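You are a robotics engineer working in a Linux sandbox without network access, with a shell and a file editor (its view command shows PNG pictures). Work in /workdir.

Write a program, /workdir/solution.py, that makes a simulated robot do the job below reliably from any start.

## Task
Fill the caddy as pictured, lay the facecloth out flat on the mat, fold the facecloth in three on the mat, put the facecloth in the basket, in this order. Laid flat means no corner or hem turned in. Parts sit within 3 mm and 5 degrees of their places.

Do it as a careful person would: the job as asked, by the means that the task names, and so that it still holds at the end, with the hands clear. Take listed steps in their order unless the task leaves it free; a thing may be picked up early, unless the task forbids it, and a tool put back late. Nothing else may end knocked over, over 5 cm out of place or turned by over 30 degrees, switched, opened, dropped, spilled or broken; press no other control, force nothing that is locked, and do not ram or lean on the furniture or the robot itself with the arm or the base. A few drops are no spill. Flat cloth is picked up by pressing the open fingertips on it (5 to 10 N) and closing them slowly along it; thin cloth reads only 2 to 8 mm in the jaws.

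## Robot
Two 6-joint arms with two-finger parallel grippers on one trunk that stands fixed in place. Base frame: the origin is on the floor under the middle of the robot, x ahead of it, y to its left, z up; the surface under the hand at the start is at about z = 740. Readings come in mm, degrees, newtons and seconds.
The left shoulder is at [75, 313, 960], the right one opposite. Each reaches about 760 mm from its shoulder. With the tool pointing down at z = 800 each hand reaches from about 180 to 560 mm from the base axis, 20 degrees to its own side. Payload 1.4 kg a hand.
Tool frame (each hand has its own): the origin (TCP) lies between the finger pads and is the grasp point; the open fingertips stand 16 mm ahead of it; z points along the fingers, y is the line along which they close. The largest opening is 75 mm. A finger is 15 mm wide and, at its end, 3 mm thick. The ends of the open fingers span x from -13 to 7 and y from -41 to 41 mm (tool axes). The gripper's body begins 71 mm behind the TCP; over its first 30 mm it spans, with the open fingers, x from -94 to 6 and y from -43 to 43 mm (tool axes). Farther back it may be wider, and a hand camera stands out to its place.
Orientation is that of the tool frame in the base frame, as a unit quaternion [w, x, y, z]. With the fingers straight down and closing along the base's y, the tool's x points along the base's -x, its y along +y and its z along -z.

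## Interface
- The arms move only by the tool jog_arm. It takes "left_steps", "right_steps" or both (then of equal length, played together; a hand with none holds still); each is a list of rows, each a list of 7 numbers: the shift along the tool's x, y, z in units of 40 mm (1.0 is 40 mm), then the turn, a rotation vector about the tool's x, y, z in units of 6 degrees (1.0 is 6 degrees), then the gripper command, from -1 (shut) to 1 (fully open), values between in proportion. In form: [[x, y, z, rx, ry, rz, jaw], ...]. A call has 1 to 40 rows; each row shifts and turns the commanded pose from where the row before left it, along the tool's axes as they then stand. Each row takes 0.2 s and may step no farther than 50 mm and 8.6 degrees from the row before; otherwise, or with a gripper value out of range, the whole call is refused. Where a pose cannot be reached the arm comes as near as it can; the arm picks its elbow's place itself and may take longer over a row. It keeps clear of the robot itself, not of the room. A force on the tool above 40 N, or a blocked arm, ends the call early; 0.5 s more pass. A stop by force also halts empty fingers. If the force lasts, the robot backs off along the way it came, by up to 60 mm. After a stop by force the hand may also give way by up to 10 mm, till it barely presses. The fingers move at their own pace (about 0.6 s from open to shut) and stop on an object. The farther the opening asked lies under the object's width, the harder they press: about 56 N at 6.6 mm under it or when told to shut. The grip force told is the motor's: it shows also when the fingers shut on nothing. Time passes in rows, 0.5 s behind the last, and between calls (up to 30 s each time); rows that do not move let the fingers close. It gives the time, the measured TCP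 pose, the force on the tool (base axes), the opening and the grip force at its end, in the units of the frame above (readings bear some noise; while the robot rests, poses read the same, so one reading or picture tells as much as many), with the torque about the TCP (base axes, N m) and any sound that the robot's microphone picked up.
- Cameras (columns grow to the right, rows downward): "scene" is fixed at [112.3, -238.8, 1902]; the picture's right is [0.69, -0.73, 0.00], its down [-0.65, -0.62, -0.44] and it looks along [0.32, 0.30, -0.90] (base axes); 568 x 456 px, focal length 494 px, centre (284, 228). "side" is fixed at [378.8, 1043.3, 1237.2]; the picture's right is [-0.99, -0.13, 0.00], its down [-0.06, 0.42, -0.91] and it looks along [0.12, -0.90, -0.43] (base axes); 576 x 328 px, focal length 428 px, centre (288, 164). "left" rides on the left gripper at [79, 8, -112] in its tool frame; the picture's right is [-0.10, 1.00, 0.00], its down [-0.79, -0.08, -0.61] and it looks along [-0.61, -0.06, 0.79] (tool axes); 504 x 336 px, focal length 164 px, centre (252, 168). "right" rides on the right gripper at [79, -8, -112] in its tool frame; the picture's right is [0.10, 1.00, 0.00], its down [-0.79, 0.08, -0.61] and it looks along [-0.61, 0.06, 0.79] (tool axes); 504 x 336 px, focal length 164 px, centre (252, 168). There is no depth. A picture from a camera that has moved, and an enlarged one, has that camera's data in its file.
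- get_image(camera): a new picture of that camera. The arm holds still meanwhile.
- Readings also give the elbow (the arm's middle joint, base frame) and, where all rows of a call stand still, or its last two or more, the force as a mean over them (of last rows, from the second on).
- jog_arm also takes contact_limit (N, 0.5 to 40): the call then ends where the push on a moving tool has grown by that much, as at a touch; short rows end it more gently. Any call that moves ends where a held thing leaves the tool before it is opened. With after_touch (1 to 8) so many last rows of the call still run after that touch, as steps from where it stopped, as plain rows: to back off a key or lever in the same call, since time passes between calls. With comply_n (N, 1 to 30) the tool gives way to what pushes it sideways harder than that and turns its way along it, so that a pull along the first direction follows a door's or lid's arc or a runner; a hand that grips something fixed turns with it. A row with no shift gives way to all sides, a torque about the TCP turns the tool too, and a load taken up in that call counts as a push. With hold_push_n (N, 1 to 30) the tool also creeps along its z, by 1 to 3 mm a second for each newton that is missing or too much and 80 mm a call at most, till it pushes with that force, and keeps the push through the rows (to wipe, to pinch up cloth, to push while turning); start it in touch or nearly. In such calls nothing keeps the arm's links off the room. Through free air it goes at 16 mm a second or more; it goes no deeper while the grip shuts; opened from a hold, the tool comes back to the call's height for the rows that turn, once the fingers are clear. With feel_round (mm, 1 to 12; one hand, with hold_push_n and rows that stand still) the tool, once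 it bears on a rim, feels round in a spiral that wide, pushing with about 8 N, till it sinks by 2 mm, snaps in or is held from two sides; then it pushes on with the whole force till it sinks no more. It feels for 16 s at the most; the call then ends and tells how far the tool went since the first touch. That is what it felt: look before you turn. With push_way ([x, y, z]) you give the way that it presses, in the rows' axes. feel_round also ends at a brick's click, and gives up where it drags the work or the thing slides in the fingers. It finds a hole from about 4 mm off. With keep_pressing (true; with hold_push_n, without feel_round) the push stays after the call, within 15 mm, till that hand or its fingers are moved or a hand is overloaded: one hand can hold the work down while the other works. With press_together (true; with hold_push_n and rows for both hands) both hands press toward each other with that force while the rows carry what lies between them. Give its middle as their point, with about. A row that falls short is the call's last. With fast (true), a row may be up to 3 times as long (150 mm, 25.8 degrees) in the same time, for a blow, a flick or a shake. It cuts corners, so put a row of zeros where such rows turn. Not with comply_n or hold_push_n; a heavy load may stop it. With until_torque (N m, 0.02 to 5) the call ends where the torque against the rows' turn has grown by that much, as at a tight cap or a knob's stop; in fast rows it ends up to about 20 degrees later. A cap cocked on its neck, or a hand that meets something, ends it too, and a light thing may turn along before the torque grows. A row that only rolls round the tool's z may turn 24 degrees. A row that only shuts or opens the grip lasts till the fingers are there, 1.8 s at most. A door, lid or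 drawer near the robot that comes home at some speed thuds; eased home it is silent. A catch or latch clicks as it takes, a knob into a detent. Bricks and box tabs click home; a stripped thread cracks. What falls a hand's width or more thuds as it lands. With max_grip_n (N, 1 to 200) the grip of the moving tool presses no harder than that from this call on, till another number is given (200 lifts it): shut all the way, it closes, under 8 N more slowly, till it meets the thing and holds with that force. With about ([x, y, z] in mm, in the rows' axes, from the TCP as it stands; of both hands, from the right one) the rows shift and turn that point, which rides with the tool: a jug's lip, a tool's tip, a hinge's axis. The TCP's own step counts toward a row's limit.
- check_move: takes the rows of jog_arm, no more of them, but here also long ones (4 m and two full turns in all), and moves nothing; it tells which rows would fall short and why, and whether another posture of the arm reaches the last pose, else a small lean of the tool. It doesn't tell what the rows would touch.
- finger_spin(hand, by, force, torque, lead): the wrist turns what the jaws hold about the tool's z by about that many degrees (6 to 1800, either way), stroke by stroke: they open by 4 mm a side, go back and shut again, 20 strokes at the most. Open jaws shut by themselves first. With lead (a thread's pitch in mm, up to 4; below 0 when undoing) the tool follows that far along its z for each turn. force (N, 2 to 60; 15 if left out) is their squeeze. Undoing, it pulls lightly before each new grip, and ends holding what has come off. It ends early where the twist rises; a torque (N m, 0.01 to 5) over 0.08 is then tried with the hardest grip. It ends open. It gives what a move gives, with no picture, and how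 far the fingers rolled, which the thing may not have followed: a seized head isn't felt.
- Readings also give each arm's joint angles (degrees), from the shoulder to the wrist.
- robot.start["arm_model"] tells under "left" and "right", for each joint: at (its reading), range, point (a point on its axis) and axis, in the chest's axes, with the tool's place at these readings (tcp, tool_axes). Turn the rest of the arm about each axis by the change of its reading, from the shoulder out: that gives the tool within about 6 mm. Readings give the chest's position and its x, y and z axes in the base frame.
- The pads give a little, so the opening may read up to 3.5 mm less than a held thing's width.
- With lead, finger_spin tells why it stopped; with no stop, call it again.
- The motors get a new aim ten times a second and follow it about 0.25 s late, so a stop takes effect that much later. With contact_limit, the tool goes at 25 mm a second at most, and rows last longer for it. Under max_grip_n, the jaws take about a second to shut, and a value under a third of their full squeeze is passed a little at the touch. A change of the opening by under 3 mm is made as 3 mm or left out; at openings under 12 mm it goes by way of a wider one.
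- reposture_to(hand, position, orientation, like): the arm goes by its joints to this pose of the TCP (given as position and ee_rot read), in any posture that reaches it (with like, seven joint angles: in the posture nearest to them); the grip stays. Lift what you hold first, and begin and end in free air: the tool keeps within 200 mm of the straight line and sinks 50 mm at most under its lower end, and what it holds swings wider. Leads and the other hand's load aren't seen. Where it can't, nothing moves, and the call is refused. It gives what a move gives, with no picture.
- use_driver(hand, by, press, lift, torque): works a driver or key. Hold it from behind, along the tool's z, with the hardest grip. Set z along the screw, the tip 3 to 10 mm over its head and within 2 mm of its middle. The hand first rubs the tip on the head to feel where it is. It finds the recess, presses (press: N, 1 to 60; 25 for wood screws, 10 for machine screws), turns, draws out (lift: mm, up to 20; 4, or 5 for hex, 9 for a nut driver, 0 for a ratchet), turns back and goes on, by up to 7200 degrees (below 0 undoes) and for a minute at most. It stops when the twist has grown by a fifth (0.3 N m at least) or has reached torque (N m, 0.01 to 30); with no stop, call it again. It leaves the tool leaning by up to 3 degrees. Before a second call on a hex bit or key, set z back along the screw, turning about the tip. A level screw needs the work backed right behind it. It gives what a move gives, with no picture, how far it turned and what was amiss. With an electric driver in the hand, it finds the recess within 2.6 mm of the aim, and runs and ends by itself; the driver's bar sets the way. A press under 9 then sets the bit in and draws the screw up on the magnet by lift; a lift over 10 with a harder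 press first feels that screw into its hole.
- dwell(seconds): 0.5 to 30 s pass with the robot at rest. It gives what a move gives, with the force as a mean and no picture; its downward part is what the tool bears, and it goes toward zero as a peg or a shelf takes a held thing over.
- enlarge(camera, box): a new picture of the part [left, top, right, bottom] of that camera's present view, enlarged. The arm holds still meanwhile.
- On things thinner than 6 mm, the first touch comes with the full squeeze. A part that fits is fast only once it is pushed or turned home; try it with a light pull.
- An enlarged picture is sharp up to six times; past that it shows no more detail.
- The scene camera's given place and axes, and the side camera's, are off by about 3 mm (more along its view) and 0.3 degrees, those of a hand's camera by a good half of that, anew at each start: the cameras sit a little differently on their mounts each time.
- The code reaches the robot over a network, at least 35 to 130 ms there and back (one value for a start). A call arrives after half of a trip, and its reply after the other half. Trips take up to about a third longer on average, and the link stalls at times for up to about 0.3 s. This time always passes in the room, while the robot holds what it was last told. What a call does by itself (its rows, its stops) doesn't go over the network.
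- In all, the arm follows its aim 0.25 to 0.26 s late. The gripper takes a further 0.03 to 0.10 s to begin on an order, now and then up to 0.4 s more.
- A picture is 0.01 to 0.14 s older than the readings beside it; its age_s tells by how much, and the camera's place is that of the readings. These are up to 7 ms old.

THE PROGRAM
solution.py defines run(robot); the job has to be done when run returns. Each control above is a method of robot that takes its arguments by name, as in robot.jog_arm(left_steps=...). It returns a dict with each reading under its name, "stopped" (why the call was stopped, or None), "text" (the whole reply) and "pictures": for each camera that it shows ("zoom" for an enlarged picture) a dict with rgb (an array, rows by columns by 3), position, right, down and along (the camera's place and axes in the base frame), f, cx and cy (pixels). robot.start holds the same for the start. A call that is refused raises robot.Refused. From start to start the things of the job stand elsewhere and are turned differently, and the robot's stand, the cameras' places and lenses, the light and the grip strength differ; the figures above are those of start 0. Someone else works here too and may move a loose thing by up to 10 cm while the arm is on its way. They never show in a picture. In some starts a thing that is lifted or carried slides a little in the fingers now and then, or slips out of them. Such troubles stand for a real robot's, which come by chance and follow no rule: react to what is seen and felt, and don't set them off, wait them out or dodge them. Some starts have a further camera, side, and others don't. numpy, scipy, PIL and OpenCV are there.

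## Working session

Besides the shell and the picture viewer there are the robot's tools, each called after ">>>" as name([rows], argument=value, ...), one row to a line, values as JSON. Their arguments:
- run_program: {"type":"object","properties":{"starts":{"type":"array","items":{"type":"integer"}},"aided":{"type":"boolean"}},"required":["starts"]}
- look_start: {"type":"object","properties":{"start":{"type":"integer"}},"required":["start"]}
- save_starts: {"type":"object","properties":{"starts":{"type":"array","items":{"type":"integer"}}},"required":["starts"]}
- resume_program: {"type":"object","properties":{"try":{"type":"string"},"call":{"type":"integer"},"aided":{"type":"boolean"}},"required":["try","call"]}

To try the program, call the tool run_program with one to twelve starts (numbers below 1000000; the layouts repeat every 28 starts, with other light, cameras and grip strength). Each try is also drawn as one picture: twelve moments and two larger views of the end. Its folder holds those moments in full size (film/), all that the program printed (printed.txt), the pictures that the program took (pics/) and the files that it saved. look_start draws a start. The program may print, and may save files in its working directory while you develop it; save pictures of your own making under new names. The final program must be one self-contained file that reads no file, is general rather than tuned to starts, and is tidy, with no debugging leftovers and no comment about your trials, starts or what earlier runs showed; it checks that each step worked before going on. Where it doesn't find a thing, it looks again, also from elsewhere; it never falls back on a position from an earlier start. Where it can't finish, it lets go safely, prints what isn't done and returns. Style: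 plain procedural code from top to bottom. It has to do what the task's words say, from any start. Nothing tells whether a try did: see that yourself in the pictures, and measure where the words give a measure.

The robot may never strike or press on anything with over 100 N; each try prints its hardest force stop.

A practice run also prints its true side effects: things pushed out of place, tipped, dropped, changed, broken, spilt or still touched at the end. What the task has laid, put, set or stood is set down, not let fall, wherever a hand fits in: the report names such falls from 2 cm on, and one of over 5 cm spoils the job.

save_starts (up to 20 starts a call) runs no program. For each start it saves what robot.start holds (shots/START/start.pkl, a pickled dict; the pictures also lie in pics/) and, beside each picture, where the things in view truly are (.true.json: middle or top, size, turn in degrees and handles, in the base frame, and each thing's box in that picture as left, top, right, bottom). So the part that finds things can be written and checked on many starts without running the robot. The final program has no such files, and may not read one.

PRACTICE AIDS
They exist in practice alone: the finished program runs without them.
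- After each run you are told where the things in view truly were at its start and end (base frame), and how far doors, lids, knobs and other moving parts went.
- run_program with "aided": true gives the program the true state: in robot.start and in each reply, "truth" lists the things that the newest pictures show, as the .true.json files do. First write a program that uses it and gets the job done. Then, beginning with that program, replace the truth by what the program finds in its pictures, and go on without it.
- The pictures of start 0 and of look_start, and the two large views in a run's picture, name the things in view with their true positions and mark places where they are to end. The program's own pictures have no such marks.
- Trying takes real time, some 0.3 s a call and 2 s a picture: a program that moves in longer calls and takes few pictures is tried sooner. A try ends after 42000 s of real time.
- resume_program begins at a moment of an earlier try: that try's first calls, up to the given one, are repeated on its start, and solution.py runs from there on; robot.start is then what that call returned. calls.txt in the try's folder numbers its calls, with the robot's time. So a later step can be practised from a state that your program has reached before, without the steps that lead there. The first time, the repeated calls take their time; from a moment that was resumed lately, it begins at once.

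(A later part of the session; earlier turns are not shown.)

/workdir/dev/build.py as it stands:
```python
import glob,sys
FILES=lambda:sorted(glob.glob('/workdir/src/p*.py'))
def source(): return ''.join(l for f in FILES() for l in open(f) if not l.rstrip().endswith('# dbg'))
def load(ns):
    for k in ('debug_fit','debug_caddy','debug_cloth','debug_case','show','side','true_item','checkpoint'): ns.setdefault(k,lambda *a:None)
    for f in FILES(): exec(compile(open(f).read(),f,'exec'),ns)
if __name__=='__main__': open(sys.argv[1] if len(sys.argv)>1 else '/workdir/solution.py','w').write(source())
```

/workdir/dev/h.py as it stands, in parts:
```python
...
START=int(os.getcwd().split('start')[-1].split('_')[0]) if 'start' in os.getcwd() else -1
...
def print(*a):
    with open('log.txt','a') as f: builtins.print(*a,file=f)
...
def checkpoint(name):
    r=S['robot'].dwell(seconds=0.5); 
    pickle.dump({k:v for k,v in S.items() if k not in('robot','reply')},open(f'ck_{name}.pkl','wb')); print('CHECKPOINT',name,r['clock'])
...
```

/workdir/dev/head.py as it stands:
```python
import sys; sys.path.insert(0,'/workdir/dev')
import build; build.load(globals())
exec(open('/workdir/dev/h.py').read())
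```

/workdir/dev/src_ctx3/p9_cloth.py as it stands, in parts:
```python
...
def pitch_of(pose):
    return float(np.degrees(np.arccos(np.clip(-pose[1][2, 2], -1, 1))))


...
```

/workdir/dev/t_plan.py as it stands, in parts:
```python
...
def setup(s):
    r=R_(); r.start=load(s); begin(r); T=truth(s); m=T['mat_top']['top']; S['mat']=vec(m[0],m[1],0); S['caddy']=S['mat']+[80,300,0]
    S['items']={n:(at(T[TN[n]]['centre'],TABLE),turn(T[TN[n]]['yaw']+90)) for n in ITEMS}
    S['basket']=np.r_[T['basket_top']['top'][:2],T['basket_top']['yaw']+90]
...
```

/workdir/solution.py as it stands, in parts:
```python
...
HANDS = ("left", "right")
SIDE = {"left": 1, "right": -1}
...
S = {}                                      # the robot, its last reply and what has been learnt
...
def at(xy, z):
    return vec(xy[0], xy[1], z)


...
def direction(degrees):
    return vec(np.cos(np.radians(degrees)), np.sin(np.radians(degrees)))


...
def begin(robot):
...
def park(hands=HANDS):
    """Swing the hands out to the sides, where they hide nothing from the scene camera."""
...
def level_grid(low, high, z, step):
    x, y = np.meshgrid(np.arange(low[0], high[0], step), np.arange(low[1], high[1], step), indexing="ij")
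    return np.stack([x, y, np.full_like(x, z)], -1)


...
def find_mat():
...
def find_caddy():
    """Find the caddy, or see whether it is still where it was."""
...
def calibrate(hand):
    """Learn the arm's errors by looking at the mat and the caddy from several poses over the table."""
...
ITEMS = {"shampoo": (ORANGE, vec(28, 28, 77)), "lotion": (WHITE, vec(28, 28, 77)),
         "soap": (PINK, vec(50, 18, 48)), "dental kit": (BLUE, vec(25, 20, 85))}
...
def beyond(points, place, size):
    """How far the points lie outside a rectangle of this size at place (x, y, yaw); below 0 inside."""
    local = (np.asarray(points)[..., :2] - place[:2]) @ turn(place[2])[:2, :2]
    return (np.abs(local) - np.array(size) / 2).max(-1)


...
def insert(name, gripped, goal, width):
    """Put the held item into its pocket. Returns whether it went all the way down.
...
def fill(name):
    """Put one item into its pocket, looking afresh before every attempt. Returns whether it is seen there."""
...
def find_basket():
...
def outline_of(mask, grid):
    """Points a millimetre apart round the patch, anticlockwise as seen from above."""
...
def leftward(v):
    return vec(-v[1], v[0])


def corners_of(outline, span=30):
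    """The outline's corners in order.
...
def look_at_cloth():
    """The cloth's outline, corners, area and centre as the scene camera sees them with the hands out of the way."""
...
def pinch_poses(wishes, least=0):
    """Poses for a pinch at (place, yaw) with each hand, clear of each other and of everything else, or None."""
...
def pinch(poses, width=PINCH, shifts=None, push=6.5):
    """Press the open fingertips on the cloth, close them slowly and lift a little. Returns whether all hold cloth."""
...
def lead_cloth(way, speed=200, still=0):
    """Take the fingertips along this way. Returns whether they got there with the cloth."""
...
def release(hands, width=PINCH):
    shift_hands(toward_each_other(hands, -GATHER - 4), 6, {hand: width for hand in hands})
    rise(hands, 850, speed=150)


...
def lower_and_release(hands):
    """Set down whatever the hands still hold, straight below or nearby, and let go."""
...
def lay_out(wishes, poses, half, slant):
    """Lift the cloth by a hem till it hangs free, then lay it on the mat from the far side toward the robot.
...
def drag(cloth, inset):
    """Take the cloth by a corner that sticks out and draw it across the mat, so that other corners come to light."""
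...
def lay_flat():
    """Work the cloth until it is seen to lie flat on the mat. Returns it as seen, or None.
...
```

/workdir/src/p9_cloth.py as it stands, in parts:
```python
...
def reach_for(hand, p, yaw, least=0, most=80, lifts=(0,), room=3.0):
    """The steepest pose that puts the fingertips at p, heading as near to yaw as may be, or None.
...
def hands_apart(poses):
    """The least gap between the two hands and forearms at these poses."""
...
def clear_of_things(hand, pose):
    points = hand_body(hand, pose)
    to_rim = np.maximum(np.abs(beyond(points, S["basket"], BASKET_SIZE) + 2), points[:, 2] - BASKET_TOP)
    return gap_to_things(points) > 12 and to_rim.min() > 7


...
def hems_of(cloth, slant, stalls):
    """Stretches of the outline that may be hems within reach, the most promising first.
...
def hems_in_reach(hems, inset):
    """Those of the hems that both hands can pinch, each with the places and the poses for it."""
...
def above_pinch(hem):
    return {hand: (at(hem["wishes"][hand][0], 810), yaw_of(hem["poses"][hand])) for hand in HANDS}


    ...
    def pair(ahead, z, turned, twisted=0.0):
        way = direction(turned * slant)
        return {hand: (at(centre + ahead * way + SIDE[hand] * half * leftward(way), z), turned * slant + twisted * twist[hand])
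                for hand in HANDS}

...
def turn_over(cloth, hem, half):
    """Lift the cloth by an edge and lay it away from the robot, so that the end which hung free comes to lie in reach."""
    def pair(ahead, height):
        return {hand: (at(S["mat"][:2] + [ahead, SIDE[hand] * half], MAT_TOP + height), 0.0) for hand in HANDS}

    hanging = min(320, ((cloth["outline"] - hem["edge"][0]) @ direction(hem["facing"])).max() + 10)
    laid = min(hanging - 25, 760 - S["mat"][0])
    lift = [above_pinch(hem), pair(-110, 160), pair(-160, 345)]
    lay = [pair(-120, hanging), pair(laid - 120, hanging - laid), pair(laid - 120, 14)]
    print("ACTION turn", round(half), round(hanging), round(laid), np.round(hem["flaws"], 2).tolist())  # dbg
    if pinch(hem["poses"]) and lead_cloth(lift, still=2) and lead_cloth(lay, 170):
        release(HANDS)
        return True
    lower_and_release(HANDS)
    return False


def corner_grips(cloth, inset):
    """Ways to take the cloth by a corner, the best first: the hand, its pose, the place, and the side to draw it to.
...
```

```bash
cd /workdir && grep -n "^def " src/p9_cloth.py && cmp solution.py dev/final_v2.py && cat > dev/t_turn.py <<'EOF'
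import sys; sys.path.insert(0,'/workdir/dev')
from t_plan import *
import t_plan; G=t_plan.__dict__
LOG=[]; LAST={}
def mv(paths,*a,**k):
    n=len(list(paths.values())[0])
    LOG.append('['+' '.join('/'.join(f"{pitch_of(paths[h][i]):.0f}" for h in paths) for i in range(n))+']')
    for h in paths:
        for i,p in enumerate(paths[h]):
            if not clear_of_things(h,p): LOG.append(f'NEAR{h[0]}{i}')
    if len(paths)==2:
        g=min(hands_apart({h:paths[h][i] for h in paths}) for i in range(n))
        if g<30: LOG.append(f'APART{g:.0f}')
G.update(move=mv,pinch=lambda poses,*a:True,holds_cloth=lambda h:True,release=lambda *a:None,lower_and_release=lambda *a:LOG.append('FAIL'),print=lambda *a:LOG.append('UNREACH '+str([i for i,w in enumerate(a[1]) if any(reach_for(h,*w[h],room=1.5) is None for h in w)])) if a[0]=='UNREACHABLE' else None)
def rect(c,sx,sy,yaw=0):
    g=level_grid(c-250,c+250,747,1.); m=beyond(g,np.r_[c,yaw],(sx,sy))<0; o=outline_of(m,g)
    return dict(outline=o,corners=corners_of(o),area=m.sum(),centre=c)
import builtins
from multiprocessing import Pool
def one(s):
    setup(s); S['seated']=list(ITEMS); m=S['mat'][:2]; out=f"{s} {m} "
    for depth,half in ((290,103),(150,75)):
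        LOG.clear(); c=rect(m+[depth/2-150,0],depth,286)
        hem=next(hems_in_reach(hems_of(c,0,0),26)); turn_over(c,hem,half); out+=' | '+' '.join(LOG)
    return out
if __name__=='__main__':
    with Pool(2) as P:
        for r in P.map(one,list(map(int,sys.argv[1:])) or range(28)): builtins.print(r)
EOF
python3 dev/t_turn.py
```

```text
11:def fingertip_pose(p, yaw, pitch):
17:def reach_for(hand, p, yaw, least=0, most=80, lifts=(0,), room=3.0):
31:def hand_body(hand, pose):
35:def hands_apart(poses):
47:def clear_of_things(hand, pose):
53:def pinch_choices(hand, p, yaw, least):
64:def pinch_poses(wishes, least=0):
74:def shift_hands(shifts, rows, jaws=None, **options):
83:def toward_each_other(hands, distance):
92:def holds_cloth(hands):
96:def bear_down(hands, push):
104:def lift_off(hands):
110:def pinch(poses, width=PINCH, shifts=None, push=6.5):
129:def poses_along(way):
135:def lead_cloth(way, speed=200, still=0):
146:def release(hands, width=PINCH):
151:def stroke_out(push):
160:def lower_and_release(hands):
179:def hem_wishes(edge, inset):
194:def hems_of(cloth, slant, stalls):
216:def hems_in_reach(hems, inset):
225:def above_pinch(hem):
229:def lay_out(hem, half, slant):
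257:def turn_over(cloth, hem, half):
274:def corner_grips(cloth, inset):
293:def drag(hand, pose, p, way):
311:def lay_flat():
357:def fold_in_three(cloth):
384:def draw_into_basket(cloth):
409:def put_in_basket(cloth):
0 [470.  60.]  | [0/0 0/0 21/24] [12/18 24/33 24/33] NEARl1 NEARl2 | [0/0 0/0 24/24] APART22 [0/0 0/6 0/6]
1 [570. -40.]  | [0/0 6/0 27/24] [24/21 36/33 33/27] | [0/0 9/0 30/27] [6/0 24/18 24/18]
2 [470. -40.]  | [0/0 0/0 24/21] [18/12 30/24 30/24] NEARr1 NEARr2 | [0/0 0/0 24/24] APART25 [0/0 3/0 3/0]
3 [470. -40.]  | [0/0 0/0 24/21] [18/12 30/24 30/24] NEARr1 NEARr2 | [0/0 0/0 24/24] APART25 [0/0 3/0 3/0]
4 [420.  10.]  | [0/0 0/0 24/24] [12/12 15/18 15/18] NEARl1 NEARl2 NEARr1 NEARr2 | [0/0 0/0 24/24] APART14 [0/0 0/0 0/0]
5 [570. -40.]  | [0/0 6/0 27/24] [24/21 36/33 33/27] | [0/0 9/0 30/27] [6/0 24/18 24/18]
6 [470.  10.]  | [0/0 0/0 24/24] [15/15 27/27 27/27] | [0/0 0/0 24/24] APART17 [0/0 0/0 0/0]
7 [520.  60.]  | [0/0 0/0 24/27] [15/21 27/36 27/36] | [0/0 0/3 24/27] APART24 [0/0 3/18 3/18]
8 [470.  10.]  | [0/0 0/0 24/24] [15/15 27/27 27/27] | [0/0 0/0 24/24] APART17 [0/0 0/0 0/0]
9 [470. 110.]  | [0/0 0/0 21/27] [12/24 21/36 21/36] NEARl1 NEARl2 | [0/0 0/0 21/27] APART21 [0/0 0/15 0/15]
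10 [520.  10.]  | [0/0 0/0 24/24] [18/18 30/33 30/30] | [0/0 0/0 24/24] APART10 [0/0 9/12 9/12]
11 [520.  60.]  | [0/0 0/0 24/27] [15/21 27/36 27/36] | [0/0 0/3 24/27] APART24 [0/0 3/18 3/18]
12 [470. 110.]  | [0/0 0/0 21/27] [12/24 21/36 21/36] NEARl1 NEARl2 | [0/0 0/0 21/27] APART21 [0/0 0/15 0/15]
13 [520.  10.]  | [0/0 0/0 24/24] [18/18 30/33 30/30] | [0/0 0/0 24/24] APART10 [0/0 9/12 9/12]
14 [470. -40.]  | [0/0 0/0 24/21] [18/12 30/24 30/24] NEARr1 NEARr2 | [0/0 0/0 24/24] APART25 [0/0 3/0 3/0]
15 [470.  10.]  | [0/0 0/0 24/24] [15/15 27/27 27/27] | [0/0 0/0 24/24] APART17 [0/0 0/0 0/0]
16 [470.  10.]  | [0/0 0/0 24/24] [15/15 27/27 27/27] | [0/0 0/0 24/24] APART17 [0/0 0/0 0/0]
17 [470. 110.]  | [0/0 0/0 21/27] [12/24 21/36 21/36] NEARl1 NEARl2 | [0/0 0/0 21/27] APART21 [0/0 0/15 0/15]
18 [470.  10.]  | [0/0 0/0 24/24] [15/15 27/27 27/27] | [0/0 0/0 24/24] APART17 [0/0 0/0 0/0]
19 [570.  10.]  | [0/0 0/3 27/27] [21/24 33/36 30/30] | [0/0 3/6 27/27] APART16 [0/3 21/24 21/21]
20 [520.  60.]  | [0/0 0/0 24/27] [15/21 27/36 27/36] | [0/0 0/3 24/27] APART24 [0/0 3/18 3/18]
21 [570. -40.]  | [0/0 6/0 27/24] [24/21 36/33 33/27] | [0/0 9/0 30/27] [6/0 24/18 24/18]
22 [520. -40.]  | [0/0 0/0 24/24] [21/15 36/30 33/27] | [0/0 0/0 27/24] APART23 [0/0 15/6 15/6]
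23 [470.  10.]  | [0/0 0/0 24/24] [15/15 27/27 27/27] | [0/0 0/0 24/24] APART17 [0/0 0/0 0/0]
24 [570.  10.]  | [0/0 0/3 27/27] [21/24 33/36 30/30] | [0/0 3/6 27/27] APART16 [0/3 21/24 21/21]
25 [520. 110.]  | [0/0 0/6 21/30] [15/24 27/42 24/42] | [0/0 0/12 21/30] APART25 [0/9 0/24 0/24]
26 [470. -40.]  | [0/0 0/0 24/21] [18/12 30/24 30/24] NEARr1 NEARr2 | [0/0 0/0 24/24] APART25 [0/0 3/0 3/0]
27 [470. 110.]  | [0/0 0/0 21/27] [12/24 21/36 21/36] NEARl1 NEARl2 | [0/0 0/0 21/27] APART21 [0/0 0/15 0/15]
```

```bash
cd /workdir && python3 - <<'EOF'
p='src/p9_cloth.py'
s=open(p).read()
s=s.replace('''    laid = min(hanging - 25, 760 - S["mat"][0])
    lift = [above_pinch(hem), pair(-110, 160), pair(-160, 345)]
''','''    laid = min(hanging - 25, 760 - S["mat"][0], 215)
    lift = [above_pinch(hem), pair(-110, 160), pair(-145, min(335, hanging + 60))]
''')
open(p,'w').write(s)
EOF
python3 dev/t_turn.py | cut -c1-150
```

```text
0 [470.  60.]  | [0/0 0/0 21/24] [12/18 15/24 12/21] | [0/0 0/0 0/0] [0/0 0/6 0/6]
1 [570. -40.]  | [0/0 6/0 27/24] [24/21 36/33 33/27] | [0/0 9/0 12/6] [6/0 24/18 24/18]
2 [470. -40.]  | [0/0 0/0 24/21] [18/12 21/15 18/12] | [0/0 0/0 0/0] [0/0 3/0 3/0]
3 [470. -40.]  | [0/0 0/0 24/21] [18/12 21/15 18/12] | [0/0 0/0 0/0] [0/0 3/0 3/0]
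4 [420.  10.]  | [0/0 0/0 21/21] [12/12 6/6 0/3] | [0/0 0/0 0/0] [0/0 0/0 0/0]
5 [570. -40.]  | [0/0 6/0 27/24] [24/21 36/33 33/27] | [0/0 9/0 12/6] [6/0 24/18 24/18]
6 [470.  10.]  | [0/0 0/0 21/21] [15/15 18/18 15/15] | [0/0 0/0 0/0] [0/0 0/0 0/0]
7 [520.  60.]  | [0/0 0/0 21/24] [15/21 24/33 21/30] | [0/0 0/3 0/6] [0/0 3/18 3/18]
8 [470.  10.]  | [0/0 0/0 21/21] [15/15 18/18 15/15] | [0/0 0/0 0/0] [0/0 0/0 0/0]
9 [470. 110.]  | [0/0 0/0 18/24] [12/24 12/27 9/27] | [0/0 0/0 0/9] [0/0 0/15 0/15]
10 [520.  10.]  | [0/0 0/0 24/24] [18/18 27/30 24/27] | [0/0 0/0 0/3] [0/0 9/12 9/12]
11 [520.  60.]  | [0/0 0/0 21/24] [15/21 24/33 21/30] | [0/0 0/3 0/9] [0/0 3/18 3/18]
12 [470. 110.]  | [0/0 0/0 18/24] [12/24 12/27 9/27] | [0/0 0/0 0/9] [0/0 0/15 0/15]
13 [520.  10.]  | [0/0 0/0 24/24] [18/18 27/30 24/27] | [0/0 0/0 0/3] [0/0 9/12 9/12]
14 [470. -40.]  | [0/0 0/0 24/21] [18/12 21/15 18/12] | [0/0 0/0 0/0] [0/0 3/0 3/0]
15 [470.  10.]  | [0/0 0/0 21/21] [15/15 18/18 15/15] | [0/0 0/0 0/0] [0/0 0/0 0/0]
16 [470.  10.]  | [0/0 0/0 21/21] [15/15 18/18 15/15] | [0/0 0/0 0/0] [0/0 0/0 0/0]
17 [470. 110.]  | [0/0 0/0 18/24] [12/24 12/27 9/27] | [0/0 0/0 0/9] [0/0 0/15 0/15]
18 [470.  10.]  | [0/0 0/0 21/21] [15/15 18/18 15/15] | [0/0 0/0 0/0] [0/0 0/0 0/0]
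19 [570.  10.]  | [0/0 0/3 24/27] [21/24 33/36 30/30] | [0/0 3/6 6/9] [0/3 21/24 21/21]
20 [520.  60.]  | [0/0 0/0 21/24] [15/21 24/33 21/30] | [0/0 0/3 0/6] [0/0 3/18 3/18]
21 [570. -40.]  | [0/0 6/0 27/24] [24/21 36/33 33/27] | [0/0 9/0 12/6] [6/0 24/18 24/18]
22 [520. -40.]  | [0/0 0/0 24/21] [21/15 30/24 30/24] | [0/0 0/0 6/0] [0/0 15/6 15/6]
23 [470.  10.]  | [0/0 0/0 21/21] [15/15 18/18 15/15] | [0/0 0/0 0/0] [0/0 0/0 0/0]
24 [570.  10.]  | [0/0 0/3 24/27] [21/24 33/36 30/30] | [0/0 3/6 6/9] [0/3 21/24 21/21]
25 [520. 110.]  | [0/0 0/6 21/27] [15/24 21/39 18/36] | [0/0 0/12 0/15] [0/9 0/24 0/24]
26 [470. -40.]  | [0/0 0/0 24/21] [18/12 21/15 18/12] | [0/0 0/0 0/0] [0/0 3/0 3/0]
27 [470. 110.]  | [0/0 0/0 18/24] [12/24 12/27 9/27] | [0/0 0/0 0/9] [0/0 0/15 0/15]
```

```bash
cd /workdir && cat > dev/r_tangle.py <<'EOF'
def run(robot):
    global TRIES
    begin(robot); rng=np.random.default_rng(START)
    find_mat(); find_caddy(); find_basket()
    for h in HANDS: calibrate(h); park([h])
    for name in ITEMS:
        if not fill(name): print("RESULT",name,"FAILED")
    checkpoint('caddy')
    cloth=look_at_cloth(); drag(*next(corner_grips(cloth,37)))
    cloth=look_at_cloth(); p=cloth['centre']; m=S['mat'][:2]
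    for h in (HANDS if START%2 else HANDS[::-1]):
        poses=pinch_poses({h:(p,0.0)})
        if poses: break
    print('TANGLE heap')
    if pinch(poses) and lead_cloth([{h:(at(p,800),0)},{h:(at(m-[20,0],1020),0)},{h:(at(m-[20,0],900),0)},{h:(at(m-[50,0]+rng.normal(0,25,2),775),rng.uniform(-40,40))}],170): release([h])
    else: lower_and_release([h])
    TRIES=9; t=S['reply']['clock']
    cloth=lay_flat(); print('RESULT heap',cloth is not None,round(S['reply']['clock']-t))
    if cloth is None or S['reply']['clock']-t>330: return park()
    a=rng.uniform(-30,30); c=cloth['centre']+[rng.uniform(-70,0),0]
    wishes={h:(c+SIDE[h]*105*leftward(direction(a)),a) for h in HANDS}
    print('TANGLE half',round(a),c-cloth['centre'])
    lay_out(dict(wishes=wishes,poses=pinch_poses(wishes),flaws=[9,9]),85,0.0)
    TRIES=7; t=S['reply']['clock']
    cloth=lay_flat(); print('RESULT half',cloth is not None,round(S['reply']['clock']-t))
    park()
EOF
cat dev/head.py dev/r_tangle.py > solution.py; python3 -c "
import sys; sys.path.insert(0,'dev'); exec(open('solution.py').read()); print('ok')"; for s in 253 257 271 273 256 252 259 261 262 274 277 276; do echo -n "$s:$((s%28)) "; done
```

```text
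253:1 257:5 271:19 273:21 256:4 252:0 259:7 261:9 262:10 274:22 277:25 276:24 
```

>>> run_program(starts=[253,257,271,273,256,252,259,261,262,274,277,276], aided=true)

```text
start 253: the program ran to its end; ended at 644 s after 381 calls; force stops 0; side effects: none; picture: runs/028_start253/film.png
truly, at the start (base frame, mm): orange shampoo bottle middle [573.0, 252.0, 778.0], turned -89.0 degrees; white lotion bottle middle [465.0, 434.0, 778.0], turned -108.0 degrees; pink soap pack middle [481.0, 322.0, 764.0], turned 171.0 degrees; blue dental kit middle [452.0, 212.0, 782.0], turned -121.0 degrees; facecloth middle [457.0, -395.0, 761.0], its own corners [[470.0, -399.0, 743.0], [448.0, -491.0, 743.0], [401.0, -517.0, 746.0], [426.0, -268.0, 743.0]], 29% lying open; mat top [570.0, -40.0, 744.0], turned -90.0 degrees; basket top [688.0, -441.0, 744.0], turned -89.0 degrees
truly, at the end (base frame, mm): orange shampoo bottle middle [649.0, 322.0, 784.0], turned -85.0 degrees; white lotion bottle middle [650.0, 280.0, 784.0], turned -122.0 degrees; pink soap pack middle [649.0, 240.0, 770.0], turned 91.0 degrees; blue dental kit middle [650.0, 199.0, 788.0], turned -90.0 degrees; facecloth middle [568.0, -65.0, 749.0], its own corners [[506.0, -244.0, 743.0], [745.0, -151.0, 748.0], [639.0, 114.0, 747.0], [400.0, -24.0, 747.0]], 92% lying open; mat top [570.0, -40.0, 744.0], turned -90.0 degrees; basket top [688.0, -441.0, 744.0], turned -89.0 degrees

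start 257: the program ran to its end; ended at 630 s after 369 calls; force stops 0; side effects: none; picture: runs/028_start257/film.png
truly, at the start (base frame, mm): orange shampoo bottle middle [470.0, 282.0, 778.0], turned -132.0 degrees; white lotion bottle middle [427.0, 224.0, 778.0], turned -93.0 degrees; pink soap pack middle [518.0, 357.0, 764.0], turned 146.0 degrees; blue dental kit middle [535.0, 215.0, 782.0], turned -71.0 degrees; facecloth middle [453.0, -413.0, 762.0], its own corners [[464.0, -417.0, 743.0], [445.0, -509.0, 751.0], [392.0, -446.0, 788.0], [420.0, -292.0, 743.0]], 25% lying open; mat top [570.0, -40.0, 744.0], turned -90.0 degrees; basket top [665.0, -469.0, 744.0], turned -87.0 degrees
truly, at the end (base frame, mm): orange shampoo bottle middle [649.0, 323.0, 784.0], turned -117.0 degrees; white lotion bottle middle [649.0, 282.0, 784.0], turned -78.0 degrees; pink soap pack middle [651.0, 240.0, 770.0], turned 90.0 degrees; blue dental kit middle [650.0, 199.0, 788.0], turned -90.0 degrees; facecloth middle [637.0, -26.0, 759.0], its own corners [[739.0, 113.0, 749.0], [567.0, 46.0, 747.0], [626.0, -195.0, 747.0], [659.0, -84.0, 747.0]], 36% lying open; mat top [570.0, -40.0, 744.0], turned -90.0 degrees; basket top [665.0, -469.0, 744.0], turned -87.0 degrees

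start 271: the program ran to its end; ended at 934 s after 554 calls; force stops 0; side effects: none; picture: runs/028_start271/film.png
truly, at the start (base frame, mm): orange shampoo bottle middle [460.0, 343.0, 778.0], turned 116.0 degrees; white lotion bottle middle [578.0, 354.0, 778.0], turned 91.0 degrees; pink soap pack middle [518.0, 272.0, 764.0], turned 29.0 degrees; blue dental kit middle [533.0, 331.0, 782.0], turned -113.0 degrees; facecloth middle [485.0, -378.0, 760.0], its own corners [[511.0, -372.0, 743.0], [512.0, -472.0, 753.0], [380.0, -478.0, 744.0], [485.0, -248.0, 743.0]], 34% lying open; mat top [570.0, 10.0, 744.0], turned -90.0 degrees; basket top [691.0, -415.0, 744.0], turned -85.0 degrees
truly, at the end (base frame, mm): orange shampoo bottle middle [648.0, 371.0, 784.0], turned 127.0 degrees; white lotion bottle middle [648.0, 331.0, 784.0], turned 62.0 degrees; pink soap pack middle [648.0, 290.0, 770.0], turned 91.0 degrees; blue dental kit middle [650.0, 249.0, 788.0], turned -89.0 degrees; facecloth middle [638.0, 9.0, 759.0], its own corners [[649.0, -94.0, 753.0], [622.0, -13.0, 746.0], [626.0, 114.0, 747.0], [574.0, -20.0, 759.0]], 34% lying open; mat top [570.0, 10.0, 744.0], turned -90.0 degrees; basket top [691.0, -415.0, 744.0], turned -85.0 degrees; spectacle case middle [495.0, -735.0, 753.0], turned -4.0 degrees

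start 273: the program ran to its end; ended at 767 s after 467 calls; force stops 0; side effects: none; picture: runs/028_start273/film.png
truly, at the start (base frame, mm): orange shampoo bottle middle [563.0, 303.0, 778.0], turned -69.0 degrees; white lotion bottle middle [472.0, 338.0, 778.0], turned 28.0 degrees; pink soap pack middle [559.0, 196.0, 764.0], turned 88.0 degrees; blue dental kit middle [506.0, 265.0, 782.0], turned -107.0 degrees; facecloth middle [484.0, -419.0, 762.0], its own corners [[494.0, -416.0, 742.0], [512.0, -515.0, 743.0], [514.0, -548.0, 743.0], [403.0, -308.0, 743.0]], 30% lying open; mat top [570.0, -40.0, 744.0], turned -90.0 degrees; basket top [703.0, -433.0, 744.0], turned -94.0 degrees
truly, at the end (base frame, mm): orange shampoo bottle middle [648.0, 322.0, 784.0], turned -99.0 degrees; white lotion bottle middle [650.0, 280.0, 784.0], turned -177.0 degrees; pink soap pack middle [649.0, 240.0, 770.0], turned 91.0 degrees; blue dental kit middle [650.0, 199.0, 788.0], turned -90.0 degrees; facecloth middle [543.0, -101.0, 760.0], its own corners [[568.0, -76.0, 749.0], [564.0, -284.0, 750.0], [517.0, -65.0, 747.0], [576.0, 83.0, 747.0]], 35% lying open; mat top [570.0, -40.0, 744.0], turned -90.0 degrees; basket top [703.0, -433.0, 744.0], turned -94.0 degrees

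start 256: the program ran to its end; ended at 591 s after 379 calls; force stops 1, the hardest at 40 N; side effects: none; picture: runs/028_start256/film.png
truly, at the start (base frame, mm): orange shampoo bottle middle [414.0, 233.0, 778.0], turned -97.0 degrees; white lotion bottle middle [334.0, 325.0, 778.0], turned 19.0 degrees; pink soap pack middle [267.0, 381.0, 764.0], turned -25.0 degrees; blue dental kit middle [404.0, 354.0, 782.0], turned -105.0 degrees; facecloth middle [358.0, -359.0, 766.0], its own corners [[362.0, -352.0, 742.0], [385.0, -454.0, 747.0], [411.0, -402.0, 797.0], [290.0, -248.0, 743.0]], 23% lying open; mat top [420.0, 10.0, 744.0], turned -90.0 degrees; basket top [538.0, -372.0, 744.0], turned -81.0 degrees; onyx caddy middle [500.0, 310.0, 754.0], turned -90.0 degrees; basket middle [538.0, -372.0, 756.0], turned -81.0 degrees
truly, at the end (base frame, mm): orange shampoo bottle middle [500.0, 373.0, 784.0], turned -72.0 degrees; white lotion bottle middle [499.0, 330.0, 784.0], turned 5.0 degrees; pink soap pack middle [499.0, 291.0, 770.0], turned -90.0 degrees; blue dental kit middle [500.0, 249.0, 788.0], turned -90.0 degrees; facecloth middle [412.0, 6.0, 747.0], its own corners [[270.0, -138.0, 750.0], [274.0, 147.0, 748.0], [553.0, 145.0, 747.0], [545.0, -142.0, 747.0]], 99% lying open; mat top [420.0, 10.0, 744.0], turned -90.0 degrees; basket top [538.0, -372.0, 744.0], turned -81.0 degrees; spectacle case middle [345.0, -735.0, 753.0], turned -4.0 degrees; perfume middle [425.0, -650.0, 753.0], turned 2.0 degrees; mailer left front ear middle [283.0, -929.0, 741.0], turned to -0.0 degrees (shut 90.0, open 0.0)
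truly, parts that move: mailer left front ear turns from 90 (shut) to 0 (open) degrees: -0 at the start, -0 to -0 on the way, -0 at the end

start 252: the program ran to its end; ended at 530 s after 360 calls; force stops 0; side effects: none; picture: runs/028_start252/film.png
truly, at the start (base frame, mm): orange shampoo bottle middle [450.0, 361.0, 778.0], turned -56.0 degrees; white lotion bottle middle [350.0, 526.0, 778.0], turned -179.0 degrees; pink soap pack middle [414.0, 277.0, 764.0], turned -91.0 degrees; blue dental kit middle [365.0, 333.0, 782.0], turned -75.0 degrees; facecloth middle [386.0, -306.0, 758.0], its own corners [[407.0, -306.0, 743.0], [367.0, -394.0, 743.0], [280.0, -412.0, 746.0], [397.0, -166.0, 743.0]], 37% lying open; mat top [470.0, 60.0, 744.0], turned -90.0 degrees; basket top [580.0, -305.0, 744.0], turned -87.0 degrees; basket middle [580.0, -305.0, 756.0], turned -87.0 degrees; onyx caddy middle [550.0, 360.0, 754.0], turned -90.0 degrees
truly, at the end (base frame, mm): orange shampoo bottle middle [550.0, 422.0, 784.0], turned -70.0 degrees; white lotion bottle middle [549.0, 381.0, 784.0], turned 136.0 degrees; pink soap pack middle [550.0, 340.0, 770.0], turned -90.0 degrees; blue dental kit middle [549.0, 299.0, 788.0], turned -90.0 degrees; facecloth middle [458.0, 47.0, 747.0], its own corners [[608.0, 181.0, 751.0], [584.0, -106.0, 749.0], [304.0, -84.0, 750.0], [325.0, 202.0, 748.0]], 100% lying open; mat top [470.0, 60.0, 744.0], turned -90.0 degrees; basket top [580.0, -305.0, 744.0], turned -87.0 degrees; spectacle case middle [395.0, -685.0, 753.0], turned -4.0 degrees; perfume middle [475.0, -600.0, 753.0], turned 2.0 degrees; mailer left front ear middle [333.0, -879.0, 741.0], turned to -0.0 degrees (shut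 90.0, open 0.0)
truly, parts that move: mailer left front ear turns from 90 (shut) to 0 (open) degrees: -0 at the start, -0 to -0 on the way, -0 at the end

start 259: the program ran to its end; ended at 618 s after 380 calls; force stops 0; side effects: none; picture: runs/028_start259/film.png
truly, at the start (base frame, mm): orange shampoo bottle middle [465.0, 446.0, 778.0], turned 148.0 degrees; white lotion bottle middle [533.0, 376.0, 778.0], turned -13.0 degrees; pink soap pack middle [470.0, 346.0, 764.0], turned 13.0 degrees; blue dental kit middle [405.0, 303.0, 782.0], turned -63.0 degrees; facecloth middle [467.0, -284.0, 763.0], its own corners [[472.0, -281.0, 742.0], [480.0, -379.0, 743.0], [454.0, -412.0, 744.0], [411.0, -165.0, 743.0]], 27% lying open; mat top [520.0, 60.0, 744.0], turned -90.0 degrees; basket top [637.0, -319.0, 744.0], turned -90.0 degrees; basket middle [637.0, -319.0, 756.0], turned -90.0 degrees
truly, at the end (base frame, mm): orange shampoo bottle middle [600.0, 421.0, 784.0], turned 143.0 degrees; white lotion bottle middle [599.0, 382.0, 784.0], turned -27.0 degrees; pink soap pack middle [599.0, 340.0, 770.0], turned 90.0 degrees; blue dental kit middle [600.0, 299.0, 788.0], turned -90.0 degrees; facecloth middle [512.0, 58.0, 747.0], its own corners [[652.0, -88.0, 747.0], [653.0, 200.0, 747.0], [370.0, 202.0, 747.0], [373.0, -86.0, 750.0]], 99% lying open; mat top [520.0, 60.0, 744.0], turned -90.0 degrees; basket top [637.0, -319.0, 744.0], turned -90.0 degrees; spectacle case middle [445.0, -685.0, 753.0], turned -4.0 degrees; perfume middle [525.0, -600.0, 753.0], turned 2.0 degrees; mailer left front ear middle [383.0, -879.0, 741.0], turned to -0.0 degrees (shut 90.0, open 0.0)
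truly, parts that move: mailer left front ear turns from 90 (shut) to 0 (open) degrees: -0 at the start, -0 to -0 on the way, -0 at the end

start 261: the program ran to its end; ended at 874 s after 524 calls; force stops 0; side effects: none; picture: runs/028_start261/film.png
truly, at the start (base frame, mm): orange shampoo bottle middle [317.0, 456.0, 778.0], turned -65.0 degrees; white lotion bottle middle [412.0, 360.0, 778.0], turned -5.0 degrees; pink soap pack middle [435.0, 511.0, 764.0], turned -84.0 degrees; blue dental kit middle [346.0, 396.0, 782.0], turned -108.0 degrees; facecloth middle [415.0, -238.0, 765.0], its own corners [[434.0, -234.0, 743.0], [413.0, -321.0, 749.0], [454.0, -268.0, 802.0], [378.0, -113.0, 743.0]], 23% lying open; mat top [470.0, 110.0, 744.0], turned -90.0 degrees; basket top [593.0, -300.0, 744.0], turned -80.0 degrees; onyx caddy middle [550.0, 410.0, 754.0], turned -90.0 degrees
truly, at the end (base frame, mm): orange shampoo bottle middle [549.0, 472.0, 784.0], turned -84.0 degrees; white lotion bottle middle [549.0, 432.0, 784.0], turned -20.0 degrees; pink soap pack middle [549.0, 390.0, 770.0], turned -90.0 degrees; blue dental kit middle [549.0, 350.0, 788.0], turned -91.0 degrees; facecloth middle [398.0, 63.0, 753.0], its own corners [[411.0, -98.0, 743.0], [539.0, 15.0, 747.0], [416.0, 232.0, 747.0], [390.0, 147.0, 753.0]], 58% lying open; mat top [470.0, 110.0, 744.0], turned -90.0 degrees; basket top [593.0, -300.0, 744.0], turned -80.0 degrees; spectacle case middle [395.0, -635.0, 753.0], turned -4.0 degrees; mailer left front ear middle [333.0, -829.0, 741.0], turned to -0.0 degrees (shut 90.0, open 0.0); perfume middle [475.0, -550.0, 753.0], turned 2.0 degrees; mailer left inner wall middle [422.0, -751.0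, 741.0], turned to 0.0 degrees (shut 90.0, open 0.0); mailer left wall top middle [422.0, -785.0, 741.0], turned to 0.0 degrees (shut 90.0, open 0.0); mailer left outer wall middle [422.0, -820.0, 741.0], turned to -0.0 degrees (shut 90.0, open 0.0)
truly, parts that move: mailer left front ear turns from 90 (shut) to 0 (open) degrees: -0 at the start, -0 to -0 on the way, -0 at the end; mailer left inner wall turns from 90 (shut) to 0 (open) degrees: 0 at the start, 0 to 0 on the way, 0 at the end; mailer left wall top turns from 90 (shut) to 0 (open) degrees: 0 at the start, 0 to 0 on the way, 0 at the end; mailer left outer wall turns from 90 (shut) to 0 (open) degrees: -0 at the start, -0 to -0 on the way, -0 at the end

start 262: the program ran to its end; ended at 775 s after 470 calls; force stops 0; side effects: none; picture: runs/028_start262/film.png
truly, at the start (base frame, mm): orange shampoo bottle middle [436.0, 311.0, 778.0], turned -81.0 degrees; white lotion bottle middle [511.0, 362.0, 778.0], turned 28.0 degrees; pink soap pack middle [624.0, 440.0, 764.0], turned 46.0 degrees; blue dental kit middle [412.0, 250.0, 782.0], turned -94.0 degrees; facecloth middle [395.0, -350.0, 761.0], its own corners [[418.0, -337.0, 743.0], [425.0, -442.0, 755.0], [298.0, -463.0, 749.0], [395.0, -217.0, 743.0]], 32% lying open; mat top [520.0, 10.0, 744.0], turned -90.0 degrees; basket top [667.0, -367.0, 744.0], turned -89.0 degrees
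truly, at the end (base frame, mm): orange shampoo bottle middle [599.0, 372.0, 784.0], turned -57.0 degrees; white lotion bottle middle [599.0, 330.0, 784.0], turned 11.0 degrees; pink soap pack middle [600.0, 290.0, 770.0], turned 90.0 degrees; blue dental kit middle [599.0, 249.0, 788.0], turned -90.0 degrees; facecloth middle [498.0, 29.0, 762.0], its own corners [[524.0, -46.0, 747.0], [547.0, 41.0, 747.0], [418.0, 81.0, 752.0], [487.0, 163.0, 755.0]], 31% lying open; mat top [520.0, 10.0, 744.0], turned -90.0 degrees; basket top [667.0, -367.0, 744.0], turned -89.0 degrees; spectacle case middle [445.0, -735.0, 753.0], turned -4.0 degrees; perfume middle [525.0, -650.0, 753.0], turned 2.0 degrees

start 274: the program ran to its end; ended at 634 s after 380 calls; force stops 0; side effects: none; picture: runs/028_start274/film.png
truly, at the start (base frame, mm): orange shampoo bottle middle [527.0, 317.0, 778.0], turned -42.0 degrees; white lotion bottle middle [470.0, 245.0, 778.0], turned -121.0 degrees; pink soap pack middle [355.0, 201.0, 764.0], turned 111.0 degrees; blue dental kit middle [533.0, 244.0, 782.0], turned -84.0 degrees; facecloth middle [465.0, -409.0, 763.0], its own corners [[474.0, -402.0, 742.0], [483.0, -506.0, 743.0], [480.0, -540.0, 743.0], [405.0, -287.0, 743.0]], 28% lying open; mat top [520.0, -40.0, 744.0], turned -90.0 degrees; basket top [650.0, -407.0, 744.0], turned -90.0 degrees; onyx caddy middle [600.0, 260.0, 754.0], turned -90.0 degrees
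truly, at the end (base frame, mm): orange shampoo bottle middle [600.0, 322.0, 784.0], turned -43.0 degrees; white lotion bottle middle [600.0, 280.0, 784.0], turned -121.0 degrees; pink soap pack middle [599.0, 242.0, 770.0], turned 90.0 degrees; blue dental kit middle [600.0, 201.0, 788.0], turned -90.0 degrees; facecloth middle [505.0, -41.0, 747.0], its own corners [[640.0, 101.0, 747.0], [644.0, -185.0, 750.0], [372.0, -189.0, 749.0], [358.0, 95.0, 747.0]], 99% lying open; mat top [520.0, -40.0, 744.0], turned -90.0 degrees; basket top [650.0, -407.0, 744.0], turned -90.0 degrees; spectacle case middle [445.0, -785.0, 753.0], turned -4.0 degrees

start 277: the program ran to its end; ended at 586 s after 369 calls; force stops 0; side effects: none; picture: runs/028_start277/film.png
truly, at the start (base frame, mm): orange shampoo bottle middle [532.0, 327.0, 778.0], turned 169.0 degrees; white lotion bottle middle [407.0, 439.0, 778.0], turned -57.0 degrees; pink soap pack middle [505.0, 394.0, 764.0], turned 154.0 degrees; blue dental kit middle [384.0, 365.0, 782.0], turned -71.0 degrees; facecloth middle [441.0, -267.0, 760.0], its own corners [[457.0, -267.0, 743.0], [428.0, -359.0, 744.0], [353.0, -374.0, 754.0], [429.0, -131.0, 743.0]], 32% lying open; mat top [520.0, 110.0, 744.0], turned -90.0 degrees; basket top [618.0, -308.0, 744.0], turned -98.0 degrees; onyx caddy middle [600.0, 410.0, 754.0], turned -90.0 degrees
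truly, at the end (base frame, mm): orange shampoo bottle middle [599.0, 473.0, 784.0], turned -180.0 degrees; white lotion bottle middle [599.0, 431.0, 784.0], turned -62.0 degrees; pink soap pack middle [601.0, 391.0, 770.0], turned 91.0 degrees; blue dental kit middle [601.0, 349.0, 788.0], turned -90.0 degrees; facecloth middle [507.0, 114.0, 747.0], its own corners [[365.0, 259.0, 750.0], [638.0, 261.0, 747.0], [649.0, -26.0, 749.0], [363.0, -28.0, 750.0]], 100% lying open; mat top [520.0, 110.0, 744.0], turned -90.0 degrees; basket top [618.0, -308.0, 744.0], turned -98.0 degrees; spectacle case middle [445.0, -635.0, 753.0], turned -4.0 degrees; mailer left inner wall middle [472.0, -751.0, 741.0], turned to 0.0 degrees (shut 90.0, open 0.0); perfume middle [525.0, -550.0, 753.0], turned 2.0 degrees
truly, parts that move: mailer left inner wall turns from 90 (shut) to 0 (open) degrees: 0 at the start, 0 to 0 on the way, 0 at the end; mailer left front ear turns from 90 (shut) to 0 (open) degrees: -0 at the start, -0 to -0 on the way, -0 at the end

start 276: the program ran to its end; ended at 624 s after 366 calls; force stops 0; side effects: none; picture: runs/028_start276/film.png
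truly, at the start (base frame, mm): orange shampoo bottle middle [568.0, 233.0, 778.0], turned -1.0 degrees; white lotion bottle middle [410.0, 386.0, 778.0], turned -72.0 degrees; pink soap pack middle [510.0, 328.0, 764.0], turned -164.0 degrees; blue dental kit middle [512.0, 253.0, 782.0], turned -71.0 degrees; facecloth middle [461.0, -319.0, 762.0], its own corners [[481.0, -305.0, 743.0], [480.0, -411.0, 751.0], [392.0, -446.0, 760.0], [456.0, -186.0, 743.0]], 28% lying open; mat top [570.0, 10.0, 744.0], turned -90.0 degrees; basket top [667.0, -391.0, 744.0], turned -87.0 degrees
truly, at the end (base frame, mm): orange shampoo bottle middle [650.0, 371.0, 784.0], turned 23.0 degrees; white lotion bottle middle [651.0, 330.0, 784.0], turned -87.0 degrees; pink soap pack middle [649.0, 290.0, 770.0], turned -90.0 degrees; blue dental kit middle [650.0, 249.0, 788.0], turned -90.0 degrees; facecloth middle [538.0, 75.0, 750.0], its own corners [[687.0, 182.0, 747.0], [642.0, -84.0, 747.0], [364.0, -32.0, 744.0], [497.0, 212.0, 743.0]], 81% lying open; mat top [570.0, 10.0, 744.0], turned -90.0 degrees; basket top [667.0, -391.0, 744.0], turned -87.0 degrees; spectacle case middle [495.0, -735.0, 753.0], turned -4.0 degrees
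```

```bash
cd /workdir && cp dev/final_v2.py solution.py && cat > dev/seq.py <<'EOF'
# compact sequence of cloth actions per run: seq.py RUN
import sys,glob,re
for d in sorted(glob.glob(f'/workdir/runs/{sys.argv[1]}_*')):
    out=[]
    for l in open(d+'/log.txt'):
        w=l.split()
        if not w: continue
        if w[0]=='LOOK': out.append(f"<{w[1]}:{float(w[3]):.2f}>" if w[3]!='None' else '<none>')
        elif w[0]=='ACTION':
            fl=re.search(r'\[([\d.]+), ([\d.]+)\]',l)
            if w[1]=='spread': out.append(f"S{float(w[3]):+.0f}"+(f"({float(fl[1]):.1f},{float(fl[2]):.1f})" if fl else ''))
            elif w[1]=='turn': out.append(f"T({float(fl[1]):.1f},{float(fl[2]):.1f})")
            elif w[1]=='drag': out.append('D'+w[2][0]+w[-3])
            else: out.append(w[1])
        elif w[0]=='pinched': out.append('w'+'/'.join(f"{float(x):.0f}" for x in re.findall(r'[\d.]+',l)))
        elif w[0] in('TANGLE','RESULT'): out.append('\n    '+' '.join(w[:4]) if w[0]=='TANGLE' else ' '.join(w[2:]))
        elif w[0] in('LOST','STOPPED','UNREACHABLE','BLOCKED'): out.append(w[0])
    print(d.split('_')[-1],' '.join(out))
EOF
python3 dev/seq.py 028
```

```text
start252 BLOCKED <25:0.36> Dr3 w4 <26:0.50> 
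    TANGLE heap w4 <27:0.29> S+28(1.3,1.3) w5/3 <28:0.64> T(0.5,1.3) w8/2 <29:0.44> S+0(0.1,0.3) w4/4 <30:0.98> True 129 
    TANGLE half 4 [-38.8 S+0(9.0,9.0) w4/4 <31:0.64> S+28(0.5,0.5) w5/7 <32:0.67> T(1.3,1.1) w4/7 <33:0.49> S+0(0.0,0.1) w4/4 <34:0.98> True 125
start253 <24:0.28> Dr3 w5 <25:0.43> 
    TANGLE heap w5 <26:0.25> Dr5 w6 <27:0.35> Dl5 w3 <28:0.35> Dl5 w7 <29:0.36> S+28(1.3,1.3) w8/7 <30:0.56> T(0.8,0.9) w8/8 <31:0.30> S+28(0.5,0.8) w6/4 <32:0.44> S+0(0.1,0.3) w4/4 <33:0.96> S+0(1.0,0.0) w4/4 <34:0.98> S+28(0.1,0.2) w4/4 <35:0.90> False 391
start256 <25:0.22> Dr3 w5 <26:0.34> 
    TANGLE heap w7 <27:0.24> Dl5 w6 <28:0.33> Dr5 w4 <29:0.39> S-28(1.2,0.7) w6/4 <30:0.61> T(0.5,1.3) w7/4 <31:0.35> S-28(1.3,1.3) w9/6 <32:0.30> Dr5 w8 <33:0.47> S+28(1.3,1.3) w10/5 <34:0.63> S+28(0.2,1.3) w4/10 STOPPED <35:0.77> S+0(0.2,0.1) w4/4 <36:0.98> True 364
start257 <24:0.26> Dr3 w8 <25:0.41> 
    TANGLE heap w7 <26:0.24> Dr5 w7 <27:0.24> Dl5 w5 <28:0.33> S-28(1.3,0.3) w6/7 <29:0.45> T(1.3,0.8) w7/9 <30:0.33> S-28(1.3,1.3) w8/6 <31:0.48> Dl5 w4 <32:0.30> S+28(1.3,1.3) w3/2 <33:0.52> T(1.0,1.3) w4/2 <34:0.35> S-28(1.1,0.2) w0/4 <35:0.35> False 362
start259 <23:0.25> Dr3 w4 <24:0.43> 
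    TANGLE heap w7 <25:0.22> Dr5 STOPPED w12 <26:0.25> Dr5 w8 <27:0.33> S-28(1.3,0.5) w6/4 <28:0.64> S-28(1.2,0.0) STOPPED w4/4 STOPPED LOST STOPPED LOST <29:0.65> T(0.8,1.5) w4/5 <30:0.50> S+28(0.2,1.5) w4/4 <31:0.92> S+0(0.1,0.0) w4/4 <32:0.99> True 297 
    TANGLE half 10 [-48.3 S+0(9.0,9.0) w4/0 <33:0.94> S+0(0.2,0.0) w4/4 <34:0.99> True 49
start261 <26:0.23> Dr3 w4 <27:0.46> 
    TANGLE heap w4 <28:0.27> Dl5 w9 <29:0.47> S-28(1.5,0.8) w5/6 <30:0.61> S-28(0.8,0.1) STOPPED w8/4 STOPPED LOST STOPPED LOST <31:0.49> Dl5 STOPPED w4 <32:0.40> S+28(0.7,1.5) w4/4 <33:0.48> T(0.7,1.1) w8/4 <34:0.40> S-28(0.9,0.7) w11/4 <35:0.74> S+0(0.2,0.1) w4/3 <36:0.98> True 326 
    TANGLE half -19 [-17.1 S+0(9.0,9.0) w4/4 <37:0.55> S+28(0.8,1.5) w4/3 <38:0.57> T(0.5,0.7) w5/10 <39:0.38> S+28(0.3,1.3) w3/5 <40:0.79> Dl5 w3 STOPPED LOST <41:0.40> Dr5 w4 <42:0.30> S+28(0.4,1.5) w6/8 <43:0.57> T(1.1,1.3) w2/0 <44:0.57> False 272
start262 <24:0.31> Dr3 w4 <25:0.50> 
    TANGLE heap STOPPED w5 <26:0.23> Dl5 w8 <27:0.36> S+28(1.2,1.3) w7/6 <28:0.66> T(0.5,0.9) w10/8 <29:0.42> S-28(1.2,0.1) w4/4 <30:0.50> S+0(0.2,0.1) w4/4 <31:0.98> True 214 
    TANGLE half 18 [-8.4 S+0(9.0,9.0) w4/4 <32:0.55> S-28(1.3,0.6) w6/4 <33:0.54> T(0.9,0.8) w6/7 <34:0.26> S-28(1.3,1.3) w7/6 <35:0.52> S+28(0.2,1.3) w4/5 <36:0.54> Dr5 w3 <37:0.31> S-28(1.3,1.5) w2/3 STOPPED LOST <38:0.43> Dr5 w6 <39:0.30> False 287
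start271 BLOCKED <29:0.34> Dr3 w4 <30:0.45> 
    TANGLE heap w6 <31:0.21> Dl5 w8 <32:0.37> Dr5 w8 <33:0.26> S-28(1.3,0.5) w6/8 <34:0.52> T(1.3,1.3) w4/5 <35:0.48> S+28(0.2,0.7) w1/4 <36:0.47> Dl5 w0 <37:0.47> S-28(1.5,0.7) w4/4 <38:0.98> S+0(0.1,0.1) w4/4 <39:0.99> True 321 
    TANGLE half -15 [-56.5 S+0(9.0,9.0) w4/4 <40:0.71> S+28(0.5,0.5) w7/4 <41:0.74> S+28(0.2,0.6) w8/4 <42:0.78> T(1.0,0.8) w8/4 <43:0.42> S+28(1.3,1.2) w4/4 <44:0.50> Dr5 w6 <45:0.34> S-28(1.3,1.3) w6/3 <46:0.55> T(1.3,0.4) w5/4 <47:0.34> False 295
start273 STOPPED STOPPED <48:0.28> Dr3 w4 <49:0.35> 
    TANGLE heap w5 <50:0.26> Dr5 w6 <51:0.36> S+28(1.3,1.3) w4/4 <52:0.64> T(0.3,1.3) w7/4 <53:0.47> S+28(0.0,0.9) w4/5 <54:0.54> Dr5 w4 <55:0.50> S+28(0.0,0.7) w4/4 <56:0.51> T(1.3,0.8) w4/3 <57:0.33> S-28(1.3,1.3) w5/7 <58:0.45> Dr5 w4 <59:0.35> False 375
start274 <24:0.27> Dr3 w3 <25:0.33> 
    TANGLE heap w4 <26:0.25> Dl5 w6 <27:0.31> S-28(1.3,1.0) w4/8 <28:0.66> S-28(1.3,0.0) w8/4 <29:0.70> S+0(0.0,0.1) w4/4 <30:0.98> True 190 
    TANGLE half 22 [-30.1 S+0(9.0,9.0) w4/4 <31:0.70> S+28(1.1,1.3) w4/8 <32:0.59> S+28(0.0,1.5) w4/4 <33:0.83> S+0(0.1,0.0) w4/4 <34:0.98> True 149
start276 <24:0.28> Dr3 w4 <25:0.45> 
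    TANGLE heap w5 <26:0.24> Dr5 w4 <27:0.34> S+28(1.3,1.3) w5/3 <28:0.61> T(0.5,1.0) w4/7 <29:0.51> S+0(0.0,0.0) w3/4 <30:0.47> Dl5 w4 <31:0.42> Dl5 w4 <32:0.41> Dl5 w5 <33:0.44> Dl5 w4 <34:0.41> S-28(1.3,1.2) w5/4 <35:0.81> False 372
start277 <24:0.31> Dr3 w3 <25:0.47> 
    TANGLE heap w4 <26:0.24> Dr5 w4 <27:0.30> Dl5 w0 <28:0.30> Dr5 w4 <29:0.39> S+28(1.5,1.3) w0/2 <30:0.40> Dl5 w5 <31:0.34> S+28(1.5,1.3) w3/3 <32:0.46> T(1.5,1.3) w5/3 <33:0.66> S-28(0.9,0.0) w4/4 <34:0.95> S+0(0.0,0.1) w4/4 <35:0.98> True 341
```

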